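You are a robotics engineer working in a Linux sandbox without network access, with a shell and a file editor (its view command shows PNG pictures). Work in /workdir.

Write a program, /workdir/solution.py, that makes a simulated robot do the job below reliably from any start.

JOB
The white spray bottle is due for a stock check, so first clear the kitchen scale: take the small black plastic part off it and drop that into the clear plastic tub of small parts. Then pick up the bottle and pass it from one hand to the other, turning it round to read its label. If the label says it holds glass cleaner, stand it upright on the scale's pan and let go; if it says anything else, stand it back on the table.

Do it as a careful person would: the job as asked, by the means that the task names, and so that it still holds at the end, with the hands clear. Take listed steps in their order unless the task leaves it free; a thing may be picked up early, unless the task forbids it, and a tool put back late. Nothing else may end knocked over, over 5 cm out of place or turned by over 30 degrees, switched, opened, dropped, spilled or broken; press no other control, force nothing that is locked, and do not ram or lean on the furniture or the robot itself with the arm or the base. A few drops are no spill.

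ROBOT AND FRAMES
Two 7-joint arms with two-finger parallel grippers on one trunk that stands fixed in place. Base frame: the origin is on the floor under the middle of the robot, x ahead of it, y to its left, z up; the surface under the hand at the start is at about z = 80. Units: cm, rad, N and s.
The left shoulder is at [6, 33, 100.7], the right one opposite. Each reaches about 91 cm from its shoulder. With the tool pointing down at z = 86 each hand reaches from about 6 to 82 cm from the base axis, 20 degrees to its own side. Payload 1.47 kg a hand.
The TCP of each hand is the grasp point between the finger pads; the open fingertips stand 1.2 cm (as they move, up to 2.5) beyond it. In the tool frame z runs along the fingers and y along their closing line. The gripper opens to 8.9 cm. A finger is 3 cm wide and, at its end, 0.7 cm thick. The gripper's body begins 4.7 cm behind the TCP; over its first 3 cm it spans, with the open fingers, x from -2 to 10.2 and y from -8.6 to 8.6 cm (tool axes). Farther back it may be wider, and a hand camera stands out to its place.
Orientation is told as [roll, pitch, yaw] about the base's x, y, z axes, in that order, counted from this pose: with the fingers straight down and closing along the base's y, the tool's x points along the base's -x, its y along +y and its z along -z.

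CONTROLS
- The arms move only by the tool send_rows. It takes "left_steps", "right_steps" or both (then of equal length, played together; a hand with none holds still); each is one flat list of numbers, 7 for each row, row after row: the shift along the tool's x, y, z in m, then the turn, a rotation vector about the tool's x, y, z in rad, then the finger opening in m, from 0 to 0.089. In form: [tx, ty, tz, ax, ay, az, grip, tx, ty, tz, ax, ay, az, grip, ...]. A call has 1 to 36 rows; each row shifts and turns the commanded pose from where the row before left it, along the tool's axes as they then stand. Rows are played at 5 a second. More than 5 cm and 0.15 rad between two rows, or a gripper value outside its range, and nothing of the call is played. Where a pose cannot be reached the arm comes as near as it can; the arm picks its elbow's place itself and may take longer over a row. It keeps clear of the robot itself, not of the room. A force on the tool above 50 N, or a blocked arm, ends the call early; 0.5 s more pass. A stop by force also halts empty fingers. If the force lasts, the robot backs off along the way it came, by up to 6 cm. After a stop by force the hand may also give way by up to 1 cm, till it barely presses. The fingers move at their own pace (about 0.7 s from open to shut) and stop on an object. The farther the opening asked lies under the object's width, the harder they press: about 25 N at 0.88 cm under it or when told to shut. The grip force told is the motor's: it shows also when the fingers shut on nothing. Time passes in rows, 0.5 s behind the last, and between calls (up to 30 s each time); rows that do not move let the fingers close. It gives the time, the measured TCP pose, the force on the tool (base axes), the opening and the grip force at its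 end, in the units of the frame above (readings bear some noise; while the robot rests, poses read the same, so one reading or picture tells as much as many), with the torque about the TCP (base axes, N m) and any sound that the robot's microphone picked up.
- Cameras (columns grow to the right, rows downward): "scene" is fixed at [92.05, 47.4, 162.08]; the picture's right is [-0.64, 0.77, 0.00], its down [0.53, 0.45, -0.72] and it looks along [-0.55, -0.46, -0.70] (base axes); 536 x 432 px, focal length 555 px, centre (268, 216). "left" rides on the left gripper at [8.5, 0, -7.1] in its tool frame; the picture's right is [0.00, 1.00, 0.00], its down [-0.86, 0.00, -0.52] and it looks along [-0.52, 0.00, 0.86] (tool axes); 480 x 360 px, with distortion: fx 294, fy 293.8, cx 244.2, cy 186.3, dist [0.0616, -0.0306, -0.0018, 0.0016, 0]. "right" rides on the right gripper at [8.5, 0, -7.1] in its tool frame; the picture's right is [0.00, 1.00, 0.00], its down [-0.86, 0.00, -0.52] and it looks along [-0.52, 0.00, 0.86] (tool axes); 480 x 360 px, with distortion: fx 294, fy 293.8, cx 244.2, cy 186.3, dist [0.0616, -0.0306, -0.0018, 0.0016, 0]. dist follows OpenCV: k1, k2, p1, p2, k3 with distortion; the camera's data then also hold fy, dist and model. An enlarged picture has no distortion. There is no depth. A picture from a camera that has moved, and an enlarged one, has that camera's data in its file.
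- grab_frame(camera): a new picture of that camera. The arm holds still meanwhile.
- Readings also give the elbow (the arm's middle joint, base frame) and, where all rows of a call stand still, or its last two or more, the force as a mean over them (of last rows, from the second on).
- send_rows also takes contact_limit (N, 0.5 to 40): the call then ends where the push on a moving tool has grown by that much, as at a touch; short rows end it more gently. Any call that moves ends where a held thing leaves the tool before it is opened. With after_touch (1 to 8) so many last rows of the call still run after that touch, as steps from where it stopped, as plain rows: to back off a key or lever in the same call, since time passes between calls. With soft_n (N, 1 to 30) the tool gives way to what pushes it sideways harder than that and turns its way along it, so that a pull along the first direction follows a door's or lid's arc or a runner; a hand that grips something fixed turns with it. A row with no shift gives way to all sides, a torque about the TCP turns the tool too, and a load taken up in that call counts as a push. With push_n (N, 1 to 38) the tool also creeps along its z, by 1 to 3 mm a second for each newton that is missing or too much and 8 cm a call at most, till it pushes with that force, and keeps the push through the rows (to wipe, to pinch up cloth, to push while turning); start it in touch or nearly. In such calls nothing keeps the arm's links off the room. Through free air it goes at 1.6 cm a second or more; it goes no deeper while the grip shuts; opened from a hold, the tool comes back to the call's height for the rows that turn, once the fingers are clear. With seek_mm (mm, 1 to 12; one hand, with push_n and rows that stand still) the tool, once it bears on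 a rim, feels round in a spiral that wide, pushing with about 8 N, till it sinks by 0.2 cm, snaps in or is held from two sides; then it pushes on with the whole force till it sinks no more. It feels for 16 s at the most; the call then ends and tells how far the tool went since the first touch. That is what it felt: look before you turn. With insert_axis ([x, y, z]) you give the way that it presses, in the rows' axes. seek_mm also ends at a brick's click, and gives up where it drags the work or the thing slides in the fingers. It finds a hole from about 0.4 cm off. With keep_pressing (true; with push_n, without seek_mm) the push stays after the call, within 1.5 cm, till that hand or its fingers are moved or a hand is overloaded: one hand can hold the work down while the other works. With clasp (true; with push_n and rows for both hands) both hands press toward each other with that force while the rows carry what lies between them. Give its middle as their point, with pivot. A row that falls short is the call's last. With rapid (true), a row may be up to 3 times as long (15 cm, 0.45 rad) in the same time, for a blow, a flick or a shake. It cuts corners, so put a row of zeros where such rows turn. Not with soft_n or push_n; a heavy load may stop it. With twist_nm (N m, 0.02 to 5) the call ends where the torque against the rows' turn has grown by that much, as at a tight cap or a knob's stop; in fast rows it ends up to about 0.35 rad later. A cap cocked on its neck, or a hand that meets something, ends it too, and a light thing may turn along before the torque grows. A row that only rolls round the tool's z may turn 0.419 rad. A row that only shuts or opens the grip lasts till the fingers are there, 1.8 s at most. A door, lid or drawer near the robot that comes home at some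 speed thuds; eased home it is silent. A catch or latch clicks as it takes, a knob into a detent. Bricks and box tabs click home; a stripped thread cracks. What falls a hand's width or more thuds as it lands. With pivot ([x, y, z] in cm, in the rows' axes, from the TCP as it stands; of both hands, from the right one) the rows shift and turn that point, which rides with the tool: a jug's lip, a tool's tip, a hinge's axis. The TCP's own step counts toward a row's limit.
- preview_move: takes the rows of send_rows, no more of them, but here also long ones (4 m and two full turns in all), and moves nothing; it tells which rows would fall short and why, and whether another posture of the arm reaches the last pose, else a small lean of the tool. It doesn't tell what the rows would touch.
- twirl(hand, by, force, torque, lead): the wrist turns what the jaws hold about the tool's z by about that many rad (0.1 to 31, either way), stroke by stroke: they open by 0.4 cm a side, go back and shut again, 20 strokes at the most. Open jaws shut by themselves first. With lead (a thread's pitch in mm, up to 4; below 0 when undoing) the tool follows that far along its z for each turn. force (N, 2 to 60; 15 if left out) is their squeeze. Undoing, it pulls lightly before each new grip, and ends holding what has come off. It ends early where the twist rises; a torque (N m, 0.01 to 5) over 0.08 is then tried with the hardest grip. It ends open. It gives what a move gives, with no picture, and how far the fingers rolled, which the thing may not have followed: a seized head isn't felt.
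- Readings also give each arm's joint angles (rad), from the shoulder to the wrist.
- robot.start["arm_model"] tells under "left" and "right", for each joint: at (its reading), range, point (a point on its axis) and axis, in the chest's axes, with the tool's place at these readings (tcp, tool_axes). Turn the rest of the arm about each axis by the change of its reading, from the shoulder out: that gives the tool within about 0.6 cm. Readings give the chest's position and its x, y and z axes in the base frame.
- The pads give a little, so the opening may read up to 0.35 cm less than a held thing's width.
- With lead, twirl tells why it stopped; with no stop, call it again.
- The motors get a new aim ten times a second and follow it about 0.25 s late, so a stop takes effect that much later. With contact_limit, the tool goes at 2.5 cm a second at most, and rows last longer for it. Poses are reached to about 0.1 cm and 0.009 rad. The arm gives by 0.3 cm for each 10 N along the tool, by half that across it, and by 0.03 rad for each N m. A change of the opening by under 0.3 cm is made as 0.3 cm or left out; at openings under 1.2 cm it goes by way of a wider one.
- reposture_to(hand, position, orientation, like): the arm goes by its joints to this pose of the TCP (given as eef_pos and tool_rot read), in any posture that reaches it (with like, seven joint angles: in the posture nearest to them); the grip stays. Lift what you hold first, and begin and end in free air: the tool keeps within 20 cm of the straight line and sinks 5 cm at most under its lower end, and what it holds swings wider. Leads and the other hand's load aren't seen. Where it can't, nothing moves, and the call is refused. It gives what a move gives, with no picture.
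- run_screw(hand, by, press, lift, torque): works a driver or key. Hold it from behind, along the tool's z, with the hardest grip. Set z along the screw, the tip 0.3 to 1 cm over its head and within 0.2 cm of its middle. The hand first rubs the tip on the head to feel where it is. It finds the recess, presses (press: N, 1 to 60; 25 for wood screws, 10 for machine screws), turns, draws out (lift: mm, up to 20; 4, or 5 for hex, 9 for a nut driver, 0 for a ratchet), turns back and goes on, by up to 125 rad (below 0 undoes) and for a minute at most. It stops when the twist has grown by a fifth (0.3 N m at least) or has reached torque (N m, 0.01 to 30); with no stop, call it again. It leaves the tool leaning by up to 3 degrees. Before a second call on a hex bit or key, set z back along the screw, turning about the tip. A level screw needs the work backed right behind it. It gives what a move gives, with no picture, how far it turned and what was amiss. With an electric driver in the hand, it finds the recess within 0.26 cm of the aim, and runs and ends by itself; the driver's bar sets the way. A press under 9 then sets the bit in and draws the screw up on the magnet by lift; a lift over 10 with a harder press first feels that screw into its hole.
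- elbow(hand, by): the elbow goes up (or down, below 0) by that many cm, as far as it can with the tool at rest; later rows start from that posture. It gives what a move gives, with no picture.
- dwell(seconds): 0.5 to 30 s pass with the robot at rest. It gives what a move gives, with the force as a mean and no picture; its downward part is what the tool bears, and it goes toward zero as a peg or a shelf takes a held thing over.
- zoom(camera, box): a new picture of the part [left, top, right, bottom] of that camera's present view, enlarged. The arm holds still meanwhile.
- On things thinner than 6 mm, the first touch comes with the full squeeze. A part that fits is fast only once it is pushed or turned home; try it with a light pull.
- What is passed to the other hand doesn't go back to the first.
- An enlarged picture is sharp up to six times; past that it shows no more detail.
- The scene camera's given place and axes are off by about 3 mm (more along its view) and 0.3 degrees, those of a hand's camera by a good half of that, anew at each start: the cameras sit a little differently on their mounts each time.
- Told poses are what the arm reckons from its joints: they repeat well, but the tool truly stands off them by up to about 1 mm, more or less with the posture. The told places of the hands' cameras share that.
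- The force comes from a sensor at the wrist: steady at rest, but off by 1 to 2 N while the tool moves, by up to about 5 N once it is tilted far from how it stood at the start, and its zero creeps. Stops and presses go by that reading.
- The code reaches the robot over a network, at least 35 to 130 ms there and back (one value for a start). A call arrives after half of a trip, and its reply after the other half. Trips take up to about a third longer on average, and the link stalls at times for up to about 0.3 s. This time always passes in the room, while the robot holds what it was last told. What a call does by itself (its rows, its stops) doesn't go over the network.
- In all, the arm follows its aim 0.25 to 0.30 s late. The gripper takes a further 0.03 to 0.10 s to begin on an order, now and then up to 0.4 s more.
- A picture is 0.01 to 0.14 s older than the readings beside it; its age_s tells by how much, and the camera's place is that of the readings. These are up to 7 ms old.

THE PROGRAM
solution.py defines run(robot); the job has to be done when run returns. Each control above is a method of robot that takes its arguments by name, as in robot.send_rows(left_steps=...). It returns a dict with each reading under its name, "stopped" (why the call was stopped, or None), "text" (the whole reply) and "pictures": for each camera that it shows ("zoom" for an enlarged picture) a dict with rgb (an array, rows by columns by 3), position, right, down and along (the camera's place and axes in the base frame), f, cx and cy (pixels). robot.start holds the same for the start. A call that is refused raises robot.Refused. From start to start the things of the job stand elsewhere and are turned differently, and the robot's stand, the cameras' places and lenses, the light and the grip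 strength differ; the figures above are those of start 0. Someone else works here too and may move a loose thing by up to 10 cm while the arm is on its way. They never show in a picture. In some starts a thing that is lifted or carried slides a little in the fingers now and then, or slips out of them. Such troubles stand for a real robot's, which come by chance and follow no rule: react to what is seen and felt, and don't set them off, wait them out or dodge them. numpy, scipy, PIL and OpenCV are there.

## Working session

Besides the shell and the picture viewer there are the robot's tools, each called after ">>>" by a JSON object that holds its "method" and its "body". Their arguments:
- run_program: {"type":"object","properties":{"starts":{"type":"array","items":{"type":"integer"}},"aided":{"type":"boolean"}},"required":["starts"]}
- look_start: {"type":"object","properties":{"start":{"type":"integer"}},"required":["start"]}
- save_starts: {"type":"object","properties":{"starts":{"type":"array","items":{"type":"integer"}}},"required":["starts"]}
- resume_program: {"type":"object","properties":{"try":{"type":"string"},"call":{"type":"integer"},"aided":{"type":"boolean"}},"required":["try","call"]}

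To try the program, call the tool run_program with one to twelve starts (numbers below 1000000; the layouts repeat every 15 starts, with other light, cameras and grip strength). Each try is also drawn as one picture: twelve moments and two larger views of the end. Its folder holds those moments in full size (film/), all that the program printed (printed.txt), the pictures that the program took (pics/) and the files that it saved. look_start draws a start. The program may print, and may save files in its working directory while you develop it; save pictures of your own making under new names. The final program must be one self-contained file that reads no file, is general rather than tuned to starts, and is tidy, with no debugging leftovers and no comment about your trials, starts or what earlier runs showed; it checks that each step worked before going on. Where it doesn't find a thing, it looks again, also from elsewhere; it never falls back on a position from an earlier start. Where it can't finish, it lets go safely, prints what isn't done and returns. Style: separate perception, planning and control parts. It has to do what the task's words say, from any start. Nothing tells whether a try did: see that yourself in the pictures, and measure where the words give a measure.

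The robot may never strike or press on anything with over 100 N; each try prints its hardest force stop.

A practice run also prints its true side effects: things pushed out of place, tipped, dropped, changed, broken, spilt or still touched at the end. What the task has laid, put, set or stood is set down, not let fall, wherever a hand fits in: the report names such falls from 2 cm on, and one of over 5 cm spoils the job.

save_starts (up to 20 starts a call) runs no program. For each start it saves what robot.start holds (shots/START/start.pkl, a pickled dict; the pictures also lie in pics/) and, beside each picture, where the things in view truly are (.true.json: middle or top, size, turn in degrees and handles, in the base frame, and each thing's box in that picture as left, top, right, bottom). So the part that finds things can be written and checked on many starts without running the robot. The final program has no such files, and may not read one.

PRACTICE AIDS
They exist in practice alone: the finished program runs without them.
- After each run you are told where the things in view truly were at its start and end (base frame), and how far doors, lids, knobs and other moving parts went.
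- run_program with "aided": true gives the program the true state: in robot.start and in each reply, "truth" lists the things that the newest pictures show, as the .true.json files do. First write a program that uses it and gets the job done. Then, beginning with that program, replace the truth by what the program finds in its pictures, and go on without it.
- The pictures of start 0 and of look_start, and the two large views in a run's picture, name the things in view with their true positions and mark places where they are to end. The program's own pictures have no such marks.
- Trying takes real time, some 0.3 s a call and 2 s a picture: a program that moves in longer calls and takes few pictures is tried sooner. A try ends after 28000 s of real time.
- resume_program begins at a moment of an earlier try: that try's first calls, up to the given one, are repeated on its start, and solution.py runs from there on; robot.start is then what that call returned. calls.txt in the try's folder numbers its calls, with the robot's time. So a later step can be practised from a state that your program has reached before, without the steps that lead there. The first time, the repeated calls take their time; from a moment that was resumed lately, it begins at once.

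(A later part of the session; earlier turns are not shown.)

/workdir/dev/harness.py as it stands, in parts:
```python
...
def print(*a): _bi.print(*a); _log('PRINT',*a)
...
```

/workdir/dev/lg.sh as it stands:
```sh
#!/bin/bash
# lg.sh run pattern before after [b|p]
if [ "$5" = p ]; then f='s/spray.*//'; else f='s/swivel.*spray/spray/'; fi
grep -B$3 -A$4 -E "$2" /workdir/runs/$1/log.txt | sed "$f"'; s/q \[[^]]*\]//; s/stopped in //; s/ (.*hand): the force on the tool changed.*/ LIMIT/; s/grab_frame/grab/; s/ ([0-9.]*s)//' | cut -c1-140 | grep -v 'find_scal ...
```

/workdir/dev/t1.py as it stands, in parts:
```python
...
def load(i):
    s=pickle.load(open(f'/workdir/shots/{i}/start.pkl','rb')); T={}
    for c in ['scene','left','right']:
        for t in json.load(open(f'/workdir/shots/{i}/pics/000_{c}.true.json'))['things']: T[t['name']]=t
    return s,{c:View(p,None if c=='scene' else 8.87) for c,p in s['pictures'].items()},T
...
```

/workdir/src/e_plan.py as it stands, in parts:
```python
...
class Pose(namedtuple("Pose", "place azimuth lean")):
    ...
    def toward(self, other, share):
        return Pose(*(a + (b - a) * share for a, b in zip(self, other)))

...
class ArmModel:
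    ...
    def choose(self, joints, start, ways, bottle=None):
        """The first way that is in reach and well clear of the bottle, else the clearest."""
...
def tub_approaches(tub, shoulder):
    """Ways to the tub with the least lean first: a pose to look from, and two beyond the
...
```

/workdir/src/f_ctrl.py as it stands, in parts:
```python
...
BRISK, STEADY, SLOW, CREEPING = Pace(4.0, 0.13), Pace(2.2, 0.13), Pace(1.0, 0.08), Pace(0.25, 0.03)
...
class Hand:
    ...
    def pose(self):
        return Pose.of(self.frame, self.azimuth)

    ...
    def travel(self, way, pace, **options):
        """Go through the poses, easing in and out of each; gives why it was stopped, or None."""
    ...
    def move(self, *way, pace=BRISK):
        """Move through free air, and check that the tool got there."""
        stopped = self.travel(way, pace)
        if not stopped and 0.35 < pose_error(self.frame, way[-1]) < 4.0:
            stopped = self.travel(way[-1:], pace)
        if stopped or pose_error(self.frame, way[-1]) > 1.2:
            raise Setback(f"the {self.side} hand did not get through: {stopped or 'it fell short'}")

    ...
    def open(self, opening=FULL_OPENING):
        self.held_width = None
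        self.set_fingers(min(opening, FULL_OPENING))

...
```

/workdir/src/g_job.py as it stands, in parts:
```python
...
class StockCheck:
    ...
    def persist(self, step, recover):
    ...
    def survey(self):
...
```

>>> {"method": "run_program", "body": {"starts": [9,10], "aided": true}}

```text
start 9: the program ran to its end; ended at 196 s after 93 calls; force stops 0; side effects: none; picture: runs/022_start9/film.png
truly, at the start (base frame, cm): swivel housing middle [54.7, -24.4, 82.9], turned -87.0 degrees; plastic tub middle [74.2, -2.7, 82.4], turned -137.0 degrees; spray bottle middle [37.0, 12.1, 93.5], turned -48.0 degrees; kitchen scale pan top [49.8, -20.0, 81.8], turned -90.0 degrees; spray bottle trigger middle [34.6, 14.8, 102.5], turned to -0.0 degrees (shut 0.0, open 20.0); kitchen scale tare button middle [39.4, -25.5, 81.9], slid to -0.0 (shut 0.0, open 0.2); rechargeable battery middle [60.8, 17.6, 82.8], turned -15.0 degrees; rechargeable battery middle [61.0, 19.8, 82.8], turned -38.0 degrees; rechargeable battery middle [61.1, 21.9, 82.8], turned -61.0 degrees; repair form pad middle [62.9, 7.6, 80.3], turned -97.0 degrees; rechargeable battery middle [61.3, 24.1, 82.8], turned -84.0 degrees; kitchen scale middle [48.0, -20.0, 80.9], turned -90.0 degrees; battery rack middle [61.2, 23.0, 80.8], turned -94.0 degrees; rechargeable battery middle [61.4, 26.2, 82.8], turned -107.0 degrees; rechargeable battery middle [61.6, 28.3, 82.8], turned -130.0 degrees
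truly, at the end (base frame, cm): swivel housing middle [54.7, -24.1, 82.9], turned -87.0 degrees; plastic tub middle [74.2, -2.7, 82.4], turned -137.0 degrees; spray bottle middle [49.4, -16.3, 95.3], turned -87.0 degrees; kitchen scale pan top [49.8, -20.0, 81.8], turned -90.0 degrees; spray bottle trigger middle [49.2, -12.6, 104.3], turned to -0.0 degrees (shut 0.0, open 20.0)
truly, parts that move: spray bottle trigger turns from 0 (shut) to 20 (open) degrees: -0 at the start, -0 to -0 on the way, -0 at the end; kitchen scale tare button slides from 0 (shut) to 2 (open) mm: -0 at the start, -0 to -0 on the way, -0 at the end; slotted terminal screw turns from 0 (shut) to 340 (open) degrees: 0 at the start, 0 to 0 on the way, 0 at the end; cross-head terminal screw turns from 0 (shut) to 340 (open) degrees: 0 at the start, 0 to 0 on the way, 0 at the end; tool drawer slides from 0 (shut) to 300 (open) mm: 0 at the start, 0 to 0 on the way, 0 at the end
Setback: practice drop.
The bottle has fallen over; standing it up.

start 10: the program ran to its end; ended at 199 s after 89 calls; force stops 0; side effects: none; picture: runs/022_start10/film.png
truly, at the start (base frame, cm): swivel housing middle [44.2, -19.4, 82.9], turned -62.0 degrees; plastic tub middle [74.2, -2.7, 82.4], turned -137.0 degrees; spray bottle middle [47.0, 11.2, 93.5], turned 92.0 degrees; kitchen scale pan top [49.8, -20.0, 81.8], turned -90.0 degrees; spray bottle trigger middle [47.1, 7.5, 102.5], turned to -0.0 degrees (shut 0.0, open 20.0); kitchen scale tare button middle [39.4, -25.5, 81.9], slid to -0.0 (shut 0.0, open 0.2); kitchen scale middle [48.0, -20.0, 80.9], turned -90.0 degrees; rechargeable battery middle [60.8, 17.6, 82.8], turned -15.0 degrees; rechargeable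 battery middle [61.0, 19.8, 82.8], turned -38.0 degrees; rechargeable battery middle [61.1, 21.9, 82.8], turned -61.0 degrees; rechargeable battery middle [61.3, 24.1, 82.8], turned -84.0 degrees
truly, at the end (base frame, cm): swivel housing middle [44.2, -19.4, 82.9], turned -62.0 degrees; plastic tub middle [74.2, -2.7, 82.4], turned -137.0 degrees; spray bottle middle [50.2, -16.8, 95.3], turned -176.0 degrees; kitchen scale pan top [49.8, -20.0, 81.8], turned -90.0 degrees; spray bottle trigger middle [53.8, -16.5, 104.3], turned to -0.0 degrees (shut 0.0, open 20.0)
truly, parts that move: spray bottle trigger turns from 0 (shut) to 20 (open) degrees: -0 at the start, -0 to -0 on the way, -0 at the end; kitchen scale tare button slides from 0 (shut) to 2 (open) mm: -0 at the start, -0 to -0 on the way, -0 at the end; slotted terminal screw turns from 0 (shut) to 340 (open) degrees: 0 at the start, 0 to 0 on the way, 0 at the end; cross-head terminal screw turns from 0 (shut) to 340 (open) degrees: 0 at the start, 0 to 0 on the way, 0 at the end; pouch zip slides from 0 (shut) to 110 (open) mm: 0 at the start, 0 to 0 on the way, 0 at the end
Setback: practice drop.
The bottle has fallen over; standing it up.
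```

```bash
cd /workdir && cat > dev/hook_pdrop.py <<'E'
# practice: the part is let go on its way to the tub
_dp=StockCheck.drop_part_in_tub; _DONE=[]
def _drop(self):
    if not _DONE:
        _DONE.append(1); h=self.right
        look=h.choose(tub_approaches(self.tub,h.model.shoulder),self.bottle,"the tub")[0]
        f=0.45+0.55*((self.scene.rgb.sum()%97)/97)
        a=h.pose; h.move(a.toward(look,f),pace=STEADY)
        w=h.held_width; h.held_width=None; h.opening=3.4; h.travel([a.toward(look,f+0.15)],STEADY); h.opening=0.0; h.held_width=w
        print('drop at',round(float(f),2),np.round(h.pose.place,1))
        h.move(look,pace=STEADY)
    _dp(self)
StockCheck.drop_part_in_tub=_drop
def _hook_run(self):
    self.survey()
    self.persist(self.clear_scale, self.free_right_hand)
StockCheck.run=_hook_run
E
./build.sh harness hook_pdrop
```

```text
1995 solution.py
```

>>> {"method": "run_program", "body": {"starts": [76,77,78,79,80,81], "aided": true}}

```text
start 76: the program ran to its end; ended at 37 s after 22 calls; force stops 0; side effects: none; picture: runs/023_start76/film.png
truly, at the start (base frame, cm): swivel housing middle [53.0, -5.0, 82.9], turned 84.0 degrees; plastic tub middle [74.2, 7.3, 82.4], turned -137.0 degrees; spray bottle middle [41.6, 10.3, 93.5], turned -57.0 degrees; kitchen scale pan top [49.8, -10.0, 81.8], turned -90.0 degrees; spray bottle trigger middle [39.6, 13.4, 102.5], turned to -0.0 degrees (shut 0.0, open 20.0); kitchen scale tare button middle [39.4, -15.5, 81.9], slid to -0.0 (shut 0.0, open 0.2); kitchen scale middle [48.0, -10.0, 80.9], turned -90.0 degrees; lamp driver board middle [62.5, -6.0, 80.9], turned -71.0 degrees; radio board middle [63.5, -16.5, 80.9], turned -114.0 degrees; slotted terminal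 screw middle [62.7, -27.4, 82.8], turned to 0.0 degrees (shut 0.0, open 340.0); cross-head terminal screw middle [62.3, -30.6, 82.8], turned to 0.0 degrees (shut 0.0, open 340.0); terminal block middle [62.5, -29.0, 81.3], turned -97.0 degrees; rechargeable battery middle [60.8, 27.6, 82.8], turned -15.0 degrees; rechargeable battery middle [61.0, 29.8, 82.8], turned -38.0 degrees; rechargeable battery middle [61.1, 31.9, 82.8], turned -61.0 degrees
truly, at the end (base frame, cm): swivel housing middle [69.9, -2.3, 80.8], turned 66.0 degrees; plastic tub middle [74.2, 7.3, 82.4], turned -137.0 degrees; spray bottle middle [41.6, 10.3, 93.5], turned -57.0 degrees; kitchen scale pan top [49.8, -10.0, 81.8], turned -90.0 degrees; small screw middle [71.9, 6.0, 80.6], turned 140.0 degrees; small screw middle [72.9, 5.2, 80.6], turned -174.0 degrees; small screw middle [72.0, 7.0, 80.6], turned 153.0 degrees; hinge cap middle [74.7, 4.8, 80.9], turned -145.0 degrees; indicator lens middle [72.8, 7.9, 80.6], turned -140.0 degrees; coil spring middle [74.6, 6.3, 80.8], turned 179.0 degrees; small screw middle [73.9, 7.6, 80.6], turned -135.0 degrees; lamp driver board middle [62.5, -6.0, 80.9], turned -71.0 degrees; small nut middle [71.3, 10.3, 80.1], turned -80.0 degrees; sooted glass fuse middle [69.6, -10.8, 80.3], turned -55.0 degrees; repair form pad middle [62.9, 17.6, 80.3], turned -97.0 degrees; wire offcut middle [83.2, 5.3, 80.0], turned -90.0 degrees
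truly, parts that move: spray bottle trigger turns from 0 (shut) to 20 (open) degrees: -0 at the start, -0 to -0 on the way, -0 at the end; kitchen scale tare button slides from 0 (shut) to 2 (open) mm: -0 at the start, -0 to -0 on the way, -0 at the end; slotted terminal screw turns from 0 (shut) to 340 (open) degrees: 0 at the start, 0 to 0 on the way, 0 at the end; cross-head terminal screw turns from 0 (shut) to 340 (open) degrees: 0 at the start, 0 to 0 on the way, 0 at the end; pouch zip slides from 0 (shut) to 110 (open) mm: 0 at the start, 0 to 0 on the way, 0 at the end; bit case lid turns from 0 (shut) to 150 (open) degrees: -0 at the start, -0 to -0 on the way, -0 at the end; bit case latch turns from 0 (shut) to 75 (open) degrees: 0 at the start, 0 to 0 on the way, 0 at the end
drop at 0.71 [67.9  3.2 89.7]
Setback: it slipped out of the right hand.
Stopping: the right hand has no clear way to the black part. Not done: put the black part into the tub; pass the bottle over and read its label; stand the bottle down.

start 77: the program ran to its end; ended at 162 s after 133 calls; force stops 0; side effects: none; picture: runs/023_start77/film.png
truly, at the start (base frame, cm): swivel housing middle [49.0, -20.9, 82.9], turned -60.0 degrees; plastic tub middle [74.2, 2.3, 82.4], turned -137.0 degrees; spray bottle middle [37.8, 7.9, 93.5], turned -22.0 degrees; kitchen scale pan top [49.8, -15.0, 81.8], turned -90.0 degrees; spray bottle trigger middle [34.4, 9.2, 102.5], turned to -0.0 degrees (shut 0.0, open 20.0); kitchen scale tare button middle [39.4, -20.5, 81.9], slid to -0.0 (shut 0.0, open 0.2); kitchen scale middle [48.0, -15.0, 80.9], turned -90.0 degrees; rechargeable battery middle [60.8, 22.6, 82.8], turned -15.0 degrees; repair form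 pad middle [62.9, 12.6, 80.3], turned -97.0 degrees; rechargeable battery middle [61.0, 24.8, 82.8], turned -38.0 degrees; rechargeable battery middle [61.1, 26.9, 82.8], turned -61.0 degrees; rechargeable battery middle [61.3, 29.1, 82.8], turned -84.0 degrees; lamp driver board middle [62.5, -11.0, 80.9], turned -71.0 degrees; battery rack middle [61.2, 28.0, 80.8], turned -94.0 degrees; rechargeable battery middle [61.4, 31.2, 82.8], turned -107.0 degrees; radio board middle [63.5, -21.5, 80.9], turned -114.0 degrees
truly, at the end (base frame, cm): swivel housing middle [69.5, -1.3, 81.1], turned -43.0 degrees; plastic tub middle [74.3, 2.4, 82.4], turned -137.0 degrees; spray bottle middle [37.8, 7.9, 93.5], turned -22.0 degrees; kitchen scale pan top [49.8, -15.0, 81.8], turned -90.0 degrees; small screw middle [72.0, 1.0, 80.6], turned 140.0 degrees; small screw middle [72.9, 0.2, 80.6], turned -174.0 degrees; small screw middle [72.1, 2.0, 80.6], turned 153.0 degrees; hinge cap middle [74.7, -0.1, 80.9], turned -145.0 degrees; indicator lens middle [72.8, 3.0, 80.6], turned -140.0 degrees; coil spring middle [74.6, 1.3, 80.8], turned 179.0 degrees; small screw middle [73.9, 2.6, 80.6], turned -135.0 degrees; small nut middle [71.3, 5.3, 80.1], turned -80.0 degrees; lamp driver board middle [62.5, -11.0, 80.9], turned -71.0 degrees; sooted glass fuse middle [69.6, -15.8, 80.3], turned -55.0 degrees; repair form pad middle [62.9, 12.6, 80.3], turned -97.0 degrees; precision screwdriver middle [84.4, -4.2, 80.5], turned -134.0 degrees
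truly, parts that move: spray bottle trigger turns from 0 (shut) to 20 (open) degrees: -0 at the start, -0 to -0 on the way, -0 at the end; kitchen scale tare button slides from 0 (shut) to 2 (open) mm: -0 at the start, -0 to -0 on the way, -0 at the end; slotted terminal screw turns from 0 (shut) to 340 (open) degrees: 0 at the start, 0 to 0 on the way, 0 at the end; cross-head terminal screw turns from 0 (shut) to 340 (open) degrees: 0 at the start, 0 to 0 on the way, 0 at the end; pouch zip slides from 0 (shut) to 110 (open) mm: 0 at the start, 0 to 0 on the way, 0 at the end; bit case lid turns from 0 (shut) to 150 (open) degrees: -0 at the start, -0 to -0 on the way, -0 at the end; bit case latch turns from 0 (shut) to 75 (open) degrees: 0 at the start, 0 to 0 on the way, 0 at the end
The black part is not between the fingers; looking again.
Setback: the black part is not where it was.
drop at 0.89 [68.8  0.  89.9]
Setback: it slipped out of the right hand.
The black part is not between the fingers; looking again.
The black part is not between the fingers; looking again.
The black part is not between the fingers; looking again.
The black part is not between the fingers; looking again.
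The black part is not between the fingers; looking again.
Setback: the black part keeps moving.
The black part is not between the fingers; looking again.
The black part is not between the fingers; looking again.
The black part is not between the fingers; looking again.
The black part is not between the fingers; looking again.
The black part is not between the fingers; looking again.
Setback: the black part keeps moving.
The black part is not between the fingers; looking again.
The black part is not between the fingers; looking again.
The black part is not between the fingers; looking again.
The black part is not between the fingers; looking again.
The black part is not between the fingers; looking again.
Setback: the black part keeps moving.
Stopping: it went wrong 5 times. Not done: put the black part into the tub; pass the bottle over and read its label; stand the bottle down.

start 78: the program ran to its end; ended at 205 s after 147 calls; force stops 0; side effects: none; picture: runs/023_start78/film.png
truly, at the start (base frame, cm): swivel housing middle [39.7, -13.6, 82.9], turned -111.0 degrees; plastic tub middle [69.2, 7.3, 82.4], turned -137.0 degrees; spray bottle middle [43.8, 9.1, 93.5], turned 67.0 degrees; kitchen scale pan top [44.8, -10.0, 81.8], turned -90.0 degrees; spray bottle trigger middle [42.4, 5.7, 102.5], turned to -0.0 degrees (shut 0.0, open 20.0); kitchen scale tare button middle [34.4, -15.5, 81.9], slid to -0.0 (shut 0.0, open 0.2); kitchen scale middle [43.0, -10.0, 80.9], turned -90.0 degrees; slotted terminal screw middle [57.7, -27.4, 82.8], turned to 0.0 degrees (shut 0.0, open 340.0); cross-head terminal screw middle [57.3, -30.6, 82.8], turned to 0.0 degrees (shut 0.0, open 340.0); radio board middle [58.5, -16.5, 80.9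], turned -114.0 degrees; terminal block middle [57.5, -29.0, 81.3], turned -97.0 degrees; lamp driver board middle [57.5, -6.0, 80.9], turned -71.0 degrees; rechargeable battery middle [55.8, 27.6, 82.8], turned -15.0 degrees; rechargeable battery middle [56.0, 29.8, 82.8], turned -38.0 degrees; repair form pad middle [57.9, 17.6, 80.3], turned -97.0 degrees; rechargeable battery middle [56.1, 31.9, 82.8], turned -61.0 degrees
truly, at the end (base frame, cm): swivel housing middle [70.0, 9.0, 81.4], turned 97.0 degrees; plastic tub middle [69.3, 7.4, 82.4], turned -136.0 degrees; spray bottle middle [43.8, 9.1, 93.5], turned 67.0 degrees; kitchen scale pan top [44.8, -10.0, 81.8], turned -90.0 degrees; small screw middle [67.1, 6.0, 80.6], turned 141.0 degrees; small screw middle [67.1, 7.0, 80.6], turned 154.0 degrees; small screw middle [68.0, 5.2, 80.6], turned -173.0 degrees; small screw middle [68.2, 7.3, 80.6], turned -135.0 degrees; indicator lens middle [67.9, 7.9, 80.6], turned -139.0 degrees; hinge cap middle [69.8, 4.9, 80.9], turned -144.0 degrees; coil spring middle [69.7, 6.1, 80.8], turned 176.0 degrees; small nut middle [66.3, 10.3, 80.1], turned -80.0 degrees; lamp driver board middle [57.4, -4.6, 80.9], turned -70.0 degrees; wire offcut middle [78.2, 5.3, 80.0], turned -90.0 degrees; repair form pad middle [57.9, 17.6, 80.3], turned -97.0 degrees; sooted glass fuse middle [64.6, -10.8, 80.3], turned -55.0 degrees
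truly, parts that move: spray bottle trigger turns from 0 (shut) to 20 (open) degrees: -0 at the start, -0 to -0 on the way, -0 at the end; kitchen scale tare button slides from 0 (shut) to 2 (open) mm: -0 at the start, -0 to -0 on the way, -0 at the end; slotted terminal screw turns from 0 (shut) to 340 (open) degrees: 0 at the start, 0 to 0 on the way, 0 at the end; cross-head terminal screw turns from 0 (shut) to 340 (open) degrees: 0 at the start, 0 to 0 on the way, 0 at the end; pouch zip slides from 0 (shut) to 110 (open) mm: 0 at the start, 0 to 0 on the way, 0 at the end; bit case lid turns from 0 (shut) to 150 (open) degrees: -0 at the start, -0 to -0 on the way, -0 at the end; bit case latch turns from 0 (shut) to 75 (open) degrees: 0 at the start, 0 to 0 on the way, 0 at the end
drop at 0.88 [64.3  4.7 90.1]
Setback: it slipped out of the right hand.
The black part is not between the fingers; looking again.
The black part is not between the fingers; looking again.
The black part is not between the fingers; looking again.
The black part is not between the fingers; looking again.
The black part is not between the fingers; looking again.
Setback: the black part keeps moving.
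The black part is not between the fingers; looking again.
The black part is not between the fingers; looking again.
The black part is not between the fingers; looking again.
The black part is not between the fingers; looking again.
The black part is not between the fingers; looking again.
Setback: the black part keeps moving.
The black part is not between the fingers; looking again.
The black part is not between the fingers; looking again.
The black part is not between the fingers; looking again.
The black part is not between the fingers; looking again.
The black part is not between the fingers; looking again.
Setback: the black part keeps moving.
The black part is not between the fingers; looking again.
The black part is not between the fingers; looking again.
The black part is not between the fingers; looking again.
The black part is not between the fingers; looking again.

start 79: the program ran to its end; ended at 63 s after 44 calls; force stops 0; side effects: none; picture: runs/023_start79/film.png
truly, at the start (base frame, cm): swivel housing middle [52.8, -20.2, 82.9], turned 141.0 degrees; plastic tub middle [74.2, 2.3, 82.4], turned -137.0 degrees; spray bottle middle [47.6, 6.8, 93.5], turned -112.0 degrees; kitchen scale pan top [49.8, -15.0, 81.8], turned -90.0 degrees; spray bottle trigger middle [48.9, 10.2, 102.5], turned to -0.0 degrees (shut 0.0, open 20.0); kitchen scale tare button middle [39.4, -20.5, 81.9], slid to -0.0 (shut 0.0, open 0.2); kitchen scale middle [48.0, -15.0, 80.9], turned -90.0 degrees; rechargeable battery middle [60.8, 22.6, 82.8], turned -15.0 degrees; repair form pad middle [62.9, 12.6, 80.3], turned -97.0 degrees; rechargeable battery middle [61.0, 24.8, 82.8], turned -38.0 degrees; rechargeable battery middle [61.1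, 26.9, 82.8], turned -61.0 degrees; rechargeable battery middle [61.3, 29.1, 82.8], turned -84.0 degrees; battery rack middle [61.2, 28.0, 80.8], turned -94.0 degrees; rechargeable battery middle [61.4, 31.2, 82.8], turned -107.0 degrees; lamp driver board middle [62.5, -11.0, 80.9], turned -71.0 degrees
truly, at the end (base frame, cm): swivel housing middle [76.4, 2.3, 81.9], turned 144.0 degrees; plastic tub middle [74.3, 2.4, 82.4], turned -136.0 degrees; spray bottle middle [47.6, 6.8, 93.5], turned -112.0 degrees; kitchen scale pan top [49.8, -15.0, 81.8], turned -90.0 degrees; small screw middle [72.0, 1.0, 80.6], turned 140.0 degrees; small screw middle [72.1, 2.0, 80.6], turned 154.0 degrees; small screw middle [73.0, 0.2, 80.6], turned -173.0 degrees; indicator lens middle [72.8, 2.9, 80.6], turned -139.0 degrees; coil spring middle [74.5, 1.1, 80.8], turned 177.0 degrees; hinge cap middle [74.8, -0.2, 80.9], turned -143.0 degrees; small screw middle [74.0, 2.6, 80.6], turned -134.0 degrees; small nut middle [71.3, 5.3, 80.1], turned -80.0 degrees; lamp driver board middle [62.5, -11.0, 80.9], turned -71.0 degrees; wire offcut middle [83.2, 0.3, 80.0], turned -90.0 degrees; repair form pad middle [62.9, 12.6, 80.3], turned -97.0 degrees; sooted glass fuse middle [69.6, -15.8, 80.3], turned -55.0 degrees
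truly, parts that move: spray bottle trigger turns from 0 (shut) to 20 (open) degrees: -0 at the start, -0 to -0 on the way, -0 at the end; kitchen scale tare button slides from 0 (shut) to 2 (open) mm: -0 at the start, -0 to -0 on the way, -0 at the end; slotted terminal screw turns from 0 (shut) to 340 (open) degrees: 0 at the start, 0 to 0 on the way, 0 at the end; cross-head terminal screw turns from 0 (shut) to 340 (open) degrees: 0 at the start, 0 to 0 on the way, 0 at the end; bit case lid turns from 0 (shut) to 150 (open) degrees: -0 at the start, -0 to -0 on the way, -0 at the end
drop at 0.63 [64.8 -5.2 89.7]
Setback: it slipped out of the right hand.
The fingers are not well in the tub; looking again.

start 80: the program ran to its end; ended at 37 s after 23 calls; force stops 0; side effects: none; picture: runs/023_start80/film.png
truly, at the start (base frame, cm): swivel housing middle [52.4, -14.2, 82.9], turned -62.0 degrees; plastic tub middle [79.2, 2.3, 82.4], turned -137.0 degrees; spray bottle middle [45.8, 19.4, 93.5], turned -91.0 degrees; kitchen scale pan top [54.8, -15.0, 81.8], turned -90.0 degrees; spray bottle trigger middle [45.9, 23.1, 102.5], turned to -0.0 degrees (shut 0.0, open 20.0); kitchen scale tare button middle [44.4, -20.5, 81.9], slid to -0.0 (shut 0.0, open 0.2); kitchen scale middle [53.0, -15.0, 80.9], turned -90.0 degrees; rechargeable battery middle [65.8, 22.6, 82.8], turned -15.0 degrees; rechargeable battery middle [66.0, 24.8, 82.8], turned -38.0 degrees; lamp driver board middle [67.5, -11.0, 80.9], turned -71.0 degrees; rechargeable battery middle [66.1, 26.9, 82.8], turned -61.0 degrees; repair form pad middle [67.9, 12.6, 80.3], turned -97.0 degrees; rechargeable battery middle [66.3, 29.1, 82.8], turned -84.0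 degrees; radio board middle [68.5, -21.5, 80.9], turned -114.0 degrees; battery rack middle [66.2, 28.0, 80.8], turned -94.0 degrees; rechargeable battery middle [66.4, 31.2, 82.8], turned -107.0 degrees
truly, at the end (base frame, cm): swivel housing middle [75.6, -2.6, 81.1], turned 150.0 degrees; plastic tub middle [79.3, 2.3, 82.4], turned -137.0 degrees; spray bottle middle [45.8, 19.4, 93.5], turned -91.0 degrees; kitchen scale pan top [54.8, -15.0, 81.8], turned -90.0 degrees; small screw middle [77.0, 1.0, 80.6], turned 140.0 degrees; small screw middle [77.1, 2.0, 80.6], turned 153.0 degrees; small screw middle [77.9, 0.2, 80.6], turned -174.0 degrees; indicator lens middle [77.8, 2.9, 80.6], turned -140.0 degrees; hinge cap middle [79.7, -0.1, 80.9], turned -145.0 degrees; coil spring middle [79.6, 1.3, 80.8], turned 179.0 degrees; small screw middle [78.9, 2.6, 80.6], turned -135.0 degrees; lamp driver board middle [67.5, -11.0, 80.9], turned -71.0 degrees; repair form pad middle [67.9, 12.6, 80.3], turned -97.0 degrees; sooted glass fuse middle [74.6, -15.8, 80.3], turned -55.0 degrees; wire offcut middle [88.2, 0.3, 80.0], turned -90.0 degrees; precision screwdriver middle [89.4, -4.2, 80.5], turned -134.0 degrees
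truly, parts that move: spray bottle trigger turns from 0 (shut) to 20 (open) degrees: -0 at the start, -0 to -0 on the way, -0 at the end; kitchen scale tare button slides from 0 (shut) to 2 (open) mm: -0 at the start, -0 to -0 on the way, -0 at the end; slotted terminal screw turns from 0 (shut) to 340 (open) degrees: 0 at the start, 0 to 0 on the way, 0 at the end; cross-head terminal screw turns from 0 (shut) to 340 (open) degrees: 0 at the start, 0 to 0 on the way, 0 at the end; pouch zip slides from 0 (shut) to 110 (open) mm: 0 at the start, 0 to 0 on the way, 0 at the end; bit case lid turns from 0 (shut) to 150 (open) degrees: -0 at the start, -0 to -0 on the way, -0 at the end; bit case latch turns from 0 (shut) to 75 (open) degrees: 0 at the start, 0 to 0 on the way, 0 at the end
drop at 0.86 [75.5  0.6 90. ]
Setback: it slipped out of the right hand.
Stopping: the right hand has no clear way to the black part. Not done: put the black part into the tub; pass the bottle over and read its label; stand the bottle down.

start 81: the program ran to its end; ended at 5 s after 3 calls; force stops 0; side effects: none; picture: runs/023_start81/film.png
truly, at the start (base frame, cm): swivel housing middle [43.5, -22.0, 82.9], turned -80.0 degrees; plastic tub middle [74.2, 2.3, 82.4], turned -137.0 degrees; spray bottle middle [42.6, 32.6, 93.5], turned 87.0 degrees; kitchen scale pan top [49.8, -15.0, 81.8], turned -90.0 degrees; spray bottle trigger middle [42.4, 29.0, 102.5], turned to -0.0 degrees (shut 0.0, open 20.0); kitchen scale tare button middle [39.4, -20.5, 81.9], slid to -0.0 (shut 0.0, open 0.2); cross-head terminal screw middle [62.3, -35.6, 82.8], turned to 0.0 degrees (shut 0.0, open 340.0); slotted terminal screw middle [62.7, -32.4, 82.8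], turned to 0.0 degrees (shut 0.0, open 340.0); kitchen scale middle [48.0, -15.0, 80.9], turned -90.0 degrees; terminal block middle [62.5, -34.0, 81.3], turned -97.0 degrees; cleaning brush middle [61.5, -48.0, 81.7], turned -78.0 degrees; radio board middle [63.5, -21.5, 80.9], turned -114.0 degrees; lid middle [71.0, -45.0, 84.7], turned -120.0 degrees; stripped cable end middle [73.1, -30.7, 82.0], turned -70.0 degrees; flux jar middle [71.0, -45.0, 82.5], turned -120.0 degrees; lamp driver board middle [62.5, -11.0, 80.9], turned -71.0 degrees
truly, at the end (base frame, cm): swivel housing middle [43.5, -22.0, 82.9], turned -80.0 degrees; plastic tub middle [74.2, 2.3, 82.4], turned -137.0 degrees; spray bottle middle [42.6, 32.6, 93.5], turned 87.0 degrees; kitchen scale pan top [49.8, -15.0, 81.8], turned -90.0 degrees; spray bottle trigger middle [42.4, 29.0, 102.5], turned to -0.0 degrees (shut 0.0, open 20.0); kitchen scale tare button middle [39.4, -20.5, 81.9], slid to -0.0 (shut 0.0, open 0.2); slotted terminal screw middle [62.7, -32.4, 82.8], turned to 0.0 degrees (shut 0.0, open 340.0); kitchen scale middle [48.0, -15.0, 80.9], turned -90.0 degrees; cross-head terminal screw middle [62.3, -35.6, 82.8], turned to 0.0 degrees (shut 0.0, open 340.0); terminal block middle [62.5, -34.0, 81.3], turned -97.0 degrees; radio board middle [63.5, -21.5, 80.9], turned -114.0 degrees; cleaning brush middle [61.5, -48.0, 81.7], turned -78.0 degrees; lid middle [71.0, -45.0, 84.7], turned -120.0 degrees; lamp driver board middle [62.5, -11.0, 80.9], turned -71.0 degrees; stripped cable end middle [73.1, -30.7, 82.0], turned -70.0 degrees
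truly, parts that move: spray bottle trigger turns from 0 (shut) to 20 (open) degrees: -0 at the start, -0 to -0 on the way, -0 at the end; kitchen scale tare button slides from 0 (shut) to 2 (open) mm: -0 at the start, -0 to -0 on the way, -0 at the end; cross-head terminal screw turns from 0 (shut) to 340 (open) degrees: 0 at the start, 0 to 0 on the way, 0 at the end; slotted terminal screw turns from 0 (shut) to 340 (open) degrees: 0 at the start, 0 to 0 on the way, 0 at the end
Stopping: the right hand did not get through: it fell short. Not done: put the black part into the tub; pass the bottle over and read its label; stand the bottle down.
```

```bash
cd /workdir && cat runs/023_start81/log.txt | cut -c1-250; python - <<'E'
import pickle
P,R=pickle.load(open('/workdir/runs/023_start81/rec.pkl','rb'))
E
ls runs/023_start81; dev/lg.sh 023_start77 'not where it was' 12 12 p
```

```text
1 send r t 1.2 [43.4, -32.96, 116.02] q [-1.  -0.5  0.7  1.8  0.3  1.7  2.8] F [-0.3, -0.3, -0.3] w 8.89 
2 send l t 2.9 [32.0, 24.05, 123.97] q [ 0.9 -0.5 -0.3  1.7 -0.2  2.  -2.6] F [-0.1, -0.1, 0.0] w 8.89 
3 send r t 5.3 [44.94, -29.35, 116.6] q [-2.4 -1.3  0.6  1.4  1.3  2.7  3.1] F [-0.3, -0.2, 0.0] w 8.89 
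PRINT Stopping: the right hand did not get through: it fell short. Not done: put the black part into the tub; pass the bottle over and read its label; stand the bottle down.
calls.txt
film
film.png
log.txt
pics
printed.txt
rec.pkl
solution.py
   find_part_on_scale [ 49.3  -20.6   82.45]
11 send r t 22.6 [48.77, -20.75, 87.53]  F [-0.2, 0.0, -0.4] w 5.49 
12 send r t 24.4 [48.89, -20.76, 84.55]  F [-0.3, 0.1, 0.1] w 5.49 
13 grab right view 5 swivel [56.1, -15.6, 82.9] -57.0 0 
   part_is_at False
PRINT The black part is not between the fingers; looking again.
14 send r t 26.1 [48.84, -20.7, 92.66]  F [-0.1, 0.1, -0.1] w 5.49 
15 send r t 27.1 [48.83, -20.72, 92.52]  F [-0.6, -0.2, -0.1] w 5.49 
16 grab right view 6 swivel [56.1, -15.6, 82.9] -57.0 0 
   find_part_on_scale None
   find_fallen_part None
PRINT Setback: the black part is not where it was.
17 send r t 28.9 [48.83, -20.72, 92.53]  F [-0.4, -0.1, 0.2] w 5.49 
18 send r t 30.7 [45.91, -21.59, 96.5]  F [-0.1, 0.3, -0.1] w 5.49 
19 grab right view 7 swivel [56.1, -15.6, 82.9] -57.0 0 
   find_scale [ 48.1 -14.8  81.8] yaw 0.4 tilt 0.0
   find_part_on_scale [ 56.3  -15.3   82.45]
20 send r t 32.3 [45.93, -21.55, 96.5]  F [0.0, 0.7, 0.1] w 5.49 
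21 send r t 34.1 [55.81, -15.43, 92.56]  F [-0.2, 0.2, 0.1] w 5.49 
22 grab right view 8 swivel [56.1, -15.6, 82.9] -57.0 0 
   find_scale [ 48.2 -14.6  81.8] yaw 0.4 tilt 0.0
   find_part_on_scale [ 56.4  -15.4   82.45]
23 send r t 36.1 [55.99, -15.65, 87.48]  F [-0.4, 0.0, -0.1] w 5.49 
24 send r t 37.9 [55.86, -15.6, 84.55]  F [0.0, -0.1, 0.2] w 5.49 
```

```bash
cd /workdir && grep -A32 -m1 'slipped' runs/023_start77/log.txt | sed 's/spray.*//; s/q \[[^]]*\]//; s/stopped in //; s/ (.*hand): the force on the tool changed.*/ LIMIT/; s/ ([0-9.]*s)//' | cut -c1-120 | grep -v 'find_scale None'; echo; grep -A20 -m1 'slipped' runs/023_start78/log.txt | sed 's/spray.*//; s/q \[[^]]*\]//; s/stopped in //; s/ (.*hand): the force on the tool changed.*/ LIMIT/; s/ ([0-9.]*s)//' | cut -c1-120 | grep -v 'find_scale None'
```

```text
PRINT Setback: it slipped out of the right hand.
31 send r t 46.8 [68.21, -0.48, 91.02]  F [-0.1, 0.2, -0.4] w 0.0 
32 send r t 48.2 [68.21, -0.49, 90.97]  F [-0.3, 0.4, -0.2] w 5.53 
33 send r t 49.6 [65.04, -2.23, 96.51]  F [0.3, 0.6, -0.1] w 5.53 
34 grab_frame right view 10 swivel [69.5, -1.3, 81.1] -43.0 0 
   find_part_on_scale None
   find_fallen_part [69.63 -1.2  80.85]
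35 send r t 51.4 [65.06, -2.22, 96.49]  F [0.1, 0.6, -0.1] w 5.53 
36 send r t 53.2 [69.17, -1.41, 90.98]  F [-0.4, 0.2, 0.2] w 5.53 
37 grab_frame right view 11 swivel [69.5, -1.3, 81.1] -43.0 0 
   find_part_on_scale None
   find_fallen_part [68.93 -1.6  80.85]
38 send r t 55.5 [68.48, -1.82, 85.89]  F [-0.3, 0.2, 0.2] w 5.53 
39 send r t 57.3 [68.44, -1.77, 82.94]  F [-0.2, 0.2, -0.2] w 5.53 
40 grab_frame right view 12 swivel [69.5, -1.3, 81.1] -43.0 0 
   part_is_at False
PRINT The black part is not between the fingers; looking again.
41 send r t 59.0 [68.44, -1.85, 90.96]  F [-0.3, -0.1, -0.4] w 5.53 
42 send r t 60.1 [68.53, -1.77, 90.99]  F [-0.6, 0.2, 0.0] w 5.53 
43 grab_frame right view 13 swivel [69.5, -1.3, 81.1] -43.0 0 
   find_part_on_scale None
   find_fallen_part [68.13 -1.4  80.85]
44 send r t 62.2 [67.61, -1.56, 86.01]  F [0.0, 0.1, 0.2] w 5.53 
45 send r t 64.2 [67.7, -1.6, 82.88]  F [-0.4, 0.0, 0.1] w 5.53 
46 grab_frame right view 14 swivel [69.5, -1.3, 81.1] -43.0 0 
   part_is_at False
PRINT The black part is not between the fingers; looking again.
47 send r t 65.9 [67.71, -1.64, 90.97]  F [-0.4, -0.1, -0.2] w 5.53 
48 send r t 66.9 [67.72, -1.64, 91.0]  F [-0.4, 0.1, -0.1] w 5.53 
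49 grab_frame right view 15 swivel [69.5, -1.3, 81.1] -43.0 0 

PRINT Setback: it slipped out of the right hand.
18 send r t 33.6 [63.67, 4.17, 90.94]  F [0.6, -0.4, -0.2] w 0.0 
19 send r t 35.1 [63.65, 4.16, 90.92]  F [0.5, -0.5, -0.1] w 5.52 
20 send r t 36.6 [60.7, 2.22, 96.5]  F [1.0, -1.0, 0.1] w 5.52 
21 grab_frame right view 6 swivel [55.1, -1.6, 80.8] 87.0 116 
   find_part_on_scale None
   find_fallen_part [55.55 -1.72 80.85]
22 send r t 38.4 [60.72, 2.23, 96.49]  F [1.1, -1.2, -0.1] w 5.52 
23 send r t 40.3 [55.07, -2.0, 91.01]  F [0.6, 0.4, 0.0] w 5.52 
24 grab_frame right view 7 swivel [55.1, -1.6, 80.8] 87.0 116 
   find_part_on_scale None
   find_fallen_part [55.5  -1.72 80.85]
25 send r t 42.3 [55.11, -1.97, 85.93]  F [0.1, 0.3, -0.4] w 5.52 
26 send r t 44.1 [55.04, -1.98, 84.04]  F [0.4, 0.1, 0.2] w 5.52 row 4 LIMIT
PRINT The black part is not between the fingers; looking again.
27 send r t 45.8 [55.1, -2.04, 90.94]  F [0.2, 0.1, 0.1] w 5.52 
28 send r t 46.9 [55.08, -1.93, 90.99]  F [0.0, 0.2, 0.1] w 5.52 
29 grab_frame right view 8 swivel [55.1, -1.6, 80.8] 86.0 116 
```

>>> {"method": "save_starts", "body": {"starts": [81]}}

```text
shots/81: start.pkl, pics/000_scene.true.json, pics/000_right.true.json, pics/000_left.true.json
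```

```bash
cd /workdir && python - <<'E'
import pickle,glob,numpy as np
np.set_printoptions(precision=1,suppress=True,linewidth=200)
for s in list(range(30))+[36,51,81]:
    st=pickle.load(open(f'shots/{s}/start.pkl','rb'))
    print(s,np.array(st['left_eef_pos']),np.array(st['left_joint angles']),np.array(st['right_eef_pos']),np.array(st['right_joint angles']))
E
```

```text
0 [ 37.3  12.  117.5] [ 0.9 -0.3 -0.2  1.7 -0.1  1.7 -2.5] [ 36.8 -13.3 116.6] [ 1.  -0.3 -0.3  1.8 -0.1  1.7 -2.5]
1 [ 35.4  16.9 116.1] [ 0.8 -0.4 -0.2  1.9 -0.1  1.7 -2.5] [ 34.6 -18.3 116.7] [ 1.2 -0.6 -0.5  1.9 -0.2  1.7 -2.4]
2 [ 38.1   9.1 118.3] [ 0.8 -0.2 -0.1  1.6 -0.   1.7 -2.5] [ 37.7 -26.7 108.4] [ 1.3 -0.8 -0.7  2.2 -0.5  1.6 -2.4]
3 [ 37.6  10.9 114.5] [ 0.9 -0.3 -0.2  1.8 -0.1  1.6 -2.5] [ 41.3 -20.8 108.8] [ 1.5 -0.6 -0.8  2.  -0.4  1.6 -2.4]
4 [ 37.   12.7 111. ] [ 0.7 -0.4 -0.1  2.  -0.   1.5 -2.5] [ 38.4 -25.8 109.5] [ 1.3 -0.7 -0.7  2.1 -0.5  1.6 -2.4]
5 [ 36.5  14.3 117.7] [ 1.1 -0.4 -0.4  1.8 -0.1  1.7 -2.4] [ 36.7 -13.7 109.5] [ 1.  -0.4 -0.4  2.1 -0.1  1.5 -2.4]
6 [ 34.7  18.3 113.2] [ 1.  -0.5 -0.4  2.  -0.2  1.6 -2.5] [ 55.  -33.  113.2] [ 2.  -0.7 -1.3  1.4 -0.7  1.8 -2.6]
7 [ 37.8  10.1 114. ] [ 0.9 -0.3 -0.2  1.8 -0.1  1.6 -2.5] [ 33.7 -19.9 118.6] [ 1.2 -0.6 -0.4  1.9 -0.2  1.8 -2.4]
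8 [ 37.2  12.2 112.5] [ 0.8 -0.3 -0.2  1.9 -0.1  1.6 -2.5] [ 35.8 -16.  111.7] [ 1.  -0.5 -0.3  2.  -0.2  1.6 -2.5]
9 [ 38.5   7.4 110.9] [ 0.7 -0.2 -0.1  1.9 -0.   1.5 -2.5] [ 30.9 -24.  117.2] [ 1.1 -0.7 -0.4  2.  -0.3  1.8 -2.4]
10 [ 38.    9.6 117.8] [ 0.8 -0.2 -0.2  1.7 -0.   1.7 -2.5] [ 32.9 -21.2 119.4] [ 1.2 -0.6 -0.5  1.8 -0.3  1.9 -2.4]
11 [ 37.4  11.5 113.2] [ 0.7 -0.3 -0.1  1.9 -0.   1.6 -2.5] [ 32.4 -22.  118.9] [ 1.2 -0.7 -0.5  1.9 -0.3  1.9 -2.4]
12 [ 38.7   6.2 112.8] [ 0.8 -0.2 -0.1  1.8 -0.   1.5 -2.4] [ 36.1 -28.9 110.4] [ 1.3 -0.9 -0.7  2.1 -0.5  1.7 -2.4]
13 [ 35.5  16.7 115.3] [ 0.8 -0.4 -0.2  1.9 -0.1  1.7 -2.5] [ 36.4 -14.5 112.6] [ 1.  -0.4 -0.3  2.  -0.1  1.6 -2.5]
14 [ 36.6  13.9 109. ] [ 1.1 -0.4 -0.4  2.1 -0.2  1.5 -2.4] [ 36.9 -13.3 118. ] [ 1.  -0.3 -0.3  1.7 -0.1  1.7 -2.5]
15 [ 37.4  11.5 108.5] [ 0.9 -0.3 -0.3  2.  -0.1  1.4 -2.5] [ 35.2 -17.1 116.2] [ 1.2 -0.5 -0.5  1.9 -0.2  1.7 -2.4]
16 [ 36.7  13.6 117.2] [ 0.8 -0.3 -0.2  1.8 -0.1  1.7 -2.5] [ 36.1 -15.2 112.5] [ 1.1 -0.5 -0.4  2.  -0.2  1.6 -2.4]
17 [ 38.3   8.1 108.9] [ 0.8 -0.2 -0.1  1.9 -0.   1.4 -2.5] [ 32.6 -21.7 116.3] [ 1.1 -0.7 -0.4  2.  -0.3  1.8 -2.4]
18 [ 36.9  13.2 114.5] [ 1.2 -0.4 -0.5  1.9 -0.2  1.6 -2.4] [ 34.5 -18.5 119. ] [ 1.2 -0.5 -0.5  1.8 -0.2  1.8 -2.4]
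19 [ 37.9   9.7 109. ] [ 0.9 -0.3 -0.2  2.  -0.1  1.4 -2.5] [ 34.1 -19.2 113.8] [ 1.1 -0.6 -0.4  2.  -0.2  1.7 -2.4]
20 [ 35.1  17.4 113.4] [ 0.8 -0.5 -0.2  2.  -0.1  1.6 -2.5] [ 33.8 -19.8 111.5] [ 1.1 -0.6 -0.4  2.1 -0.3  1.6 -2.4]
21 [ 37.1  12.6 118.7] [ 0.9 -0.3 -0.3  1.7 -0.1  1.7 -2.5] [ 55.  -33.  109.6] [-1.8 -0.5  1.5  1.6  0.5  1.6  2.8]
22 [ 35.8  15.8 116.2] [ 1.1 -0.4 -0.4  1.9 -0.2  1.7 -2.4] [ 34.6 -18.4 114. ] [ 1.2 -0.6 -0.5  2.  -0.3  1.7 -2.4]
23 [ 41.8  19.8 108.5] [ 1.3 -0.5 -0.7  2.  -0.3  1.5 -2.5] [ 36.5 -14.3 113.7] [ 1.1 -0.4 -0.4  1.9 -0.2  1.6 -2.4]
24 [ 37.3  12.  108.8] [ 0.8 -0.3 -0.2  2.  -0.1  1.4 -2.5] [ 34.4 -18.6 110.5] [ 1.2 -0.6 -0.5  2.1 -0.3  1.6 -2.4]
25 [ 38.7   6.2 112. ] [ 0.8 -0.2 -0.1  1.8 -0.   1.5 -2.4] [ 33.1 -20.9 116.1] [ 1.1 -0.6 -0.4  2.  -0.3  1.8 -2.4]
26 [ 37.7  10.6 116.1] [ 0.9 -0.3 -0.2  1.7 -0.1  1.7 -2.5] [ 34.  -19.4 117.9] [ 1.2 -0.6 -0.4  1.9 -0.2  1.8 -2.4]
27 [ 51.3   7.7 112.1] [ 0.1  0.2  0.4  1.4 -0.1  1.6 -2.6] [ 36.4 -28.5 112.5] [ 1.3 -0.8 -0.7  2.1 -0.5  1.8 -2.4]
28 [ 37.3  11.9 117.3] [ 0.9 -0.3 -0.2  1.7 -0.1  1.7 -2.5] [ 36.  -15.5 110.7] [ 1.  -0.5 -0.4  2.1 -0.2  1.5 -2.5]
29 [ 34.   19.3 117.9] [ 1.2 -0.6 -0.4  1.9 -0.2  1.8 -2.4] [ 37.6 -10.9 111.9] [ 0.9 -0.3 -0.2  1.9 -0.1  1.5 -2.5]
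36 [ 35.5  16.6 117.4] [ 1.  -0.4 -0.3  1.8 -0.1  1.7 -2.5] [ 43.3 -33.  109.5] [ 1.2 -0.6 -0.8  2.  -0.4  1.6 -2.7]
51 [ 35.   17.4 110.5] [ 1.  -0.5 -0.4  2.1 -0.2  1.5 -2.5] [ 43.4 -33.  110.5] [ 1.4 -0.7 -0.9  2.  -0.6  1.7 -2.6]
81 [ 37.4  11.7 116. ] [ 0.9 -0.3 -0.3  1.8 -0.1  1.7 -2.5] [ 43.4 -32.9 109.6] [-1.  -0.5  0.7  2.   0.3  1.5  2.8]
```

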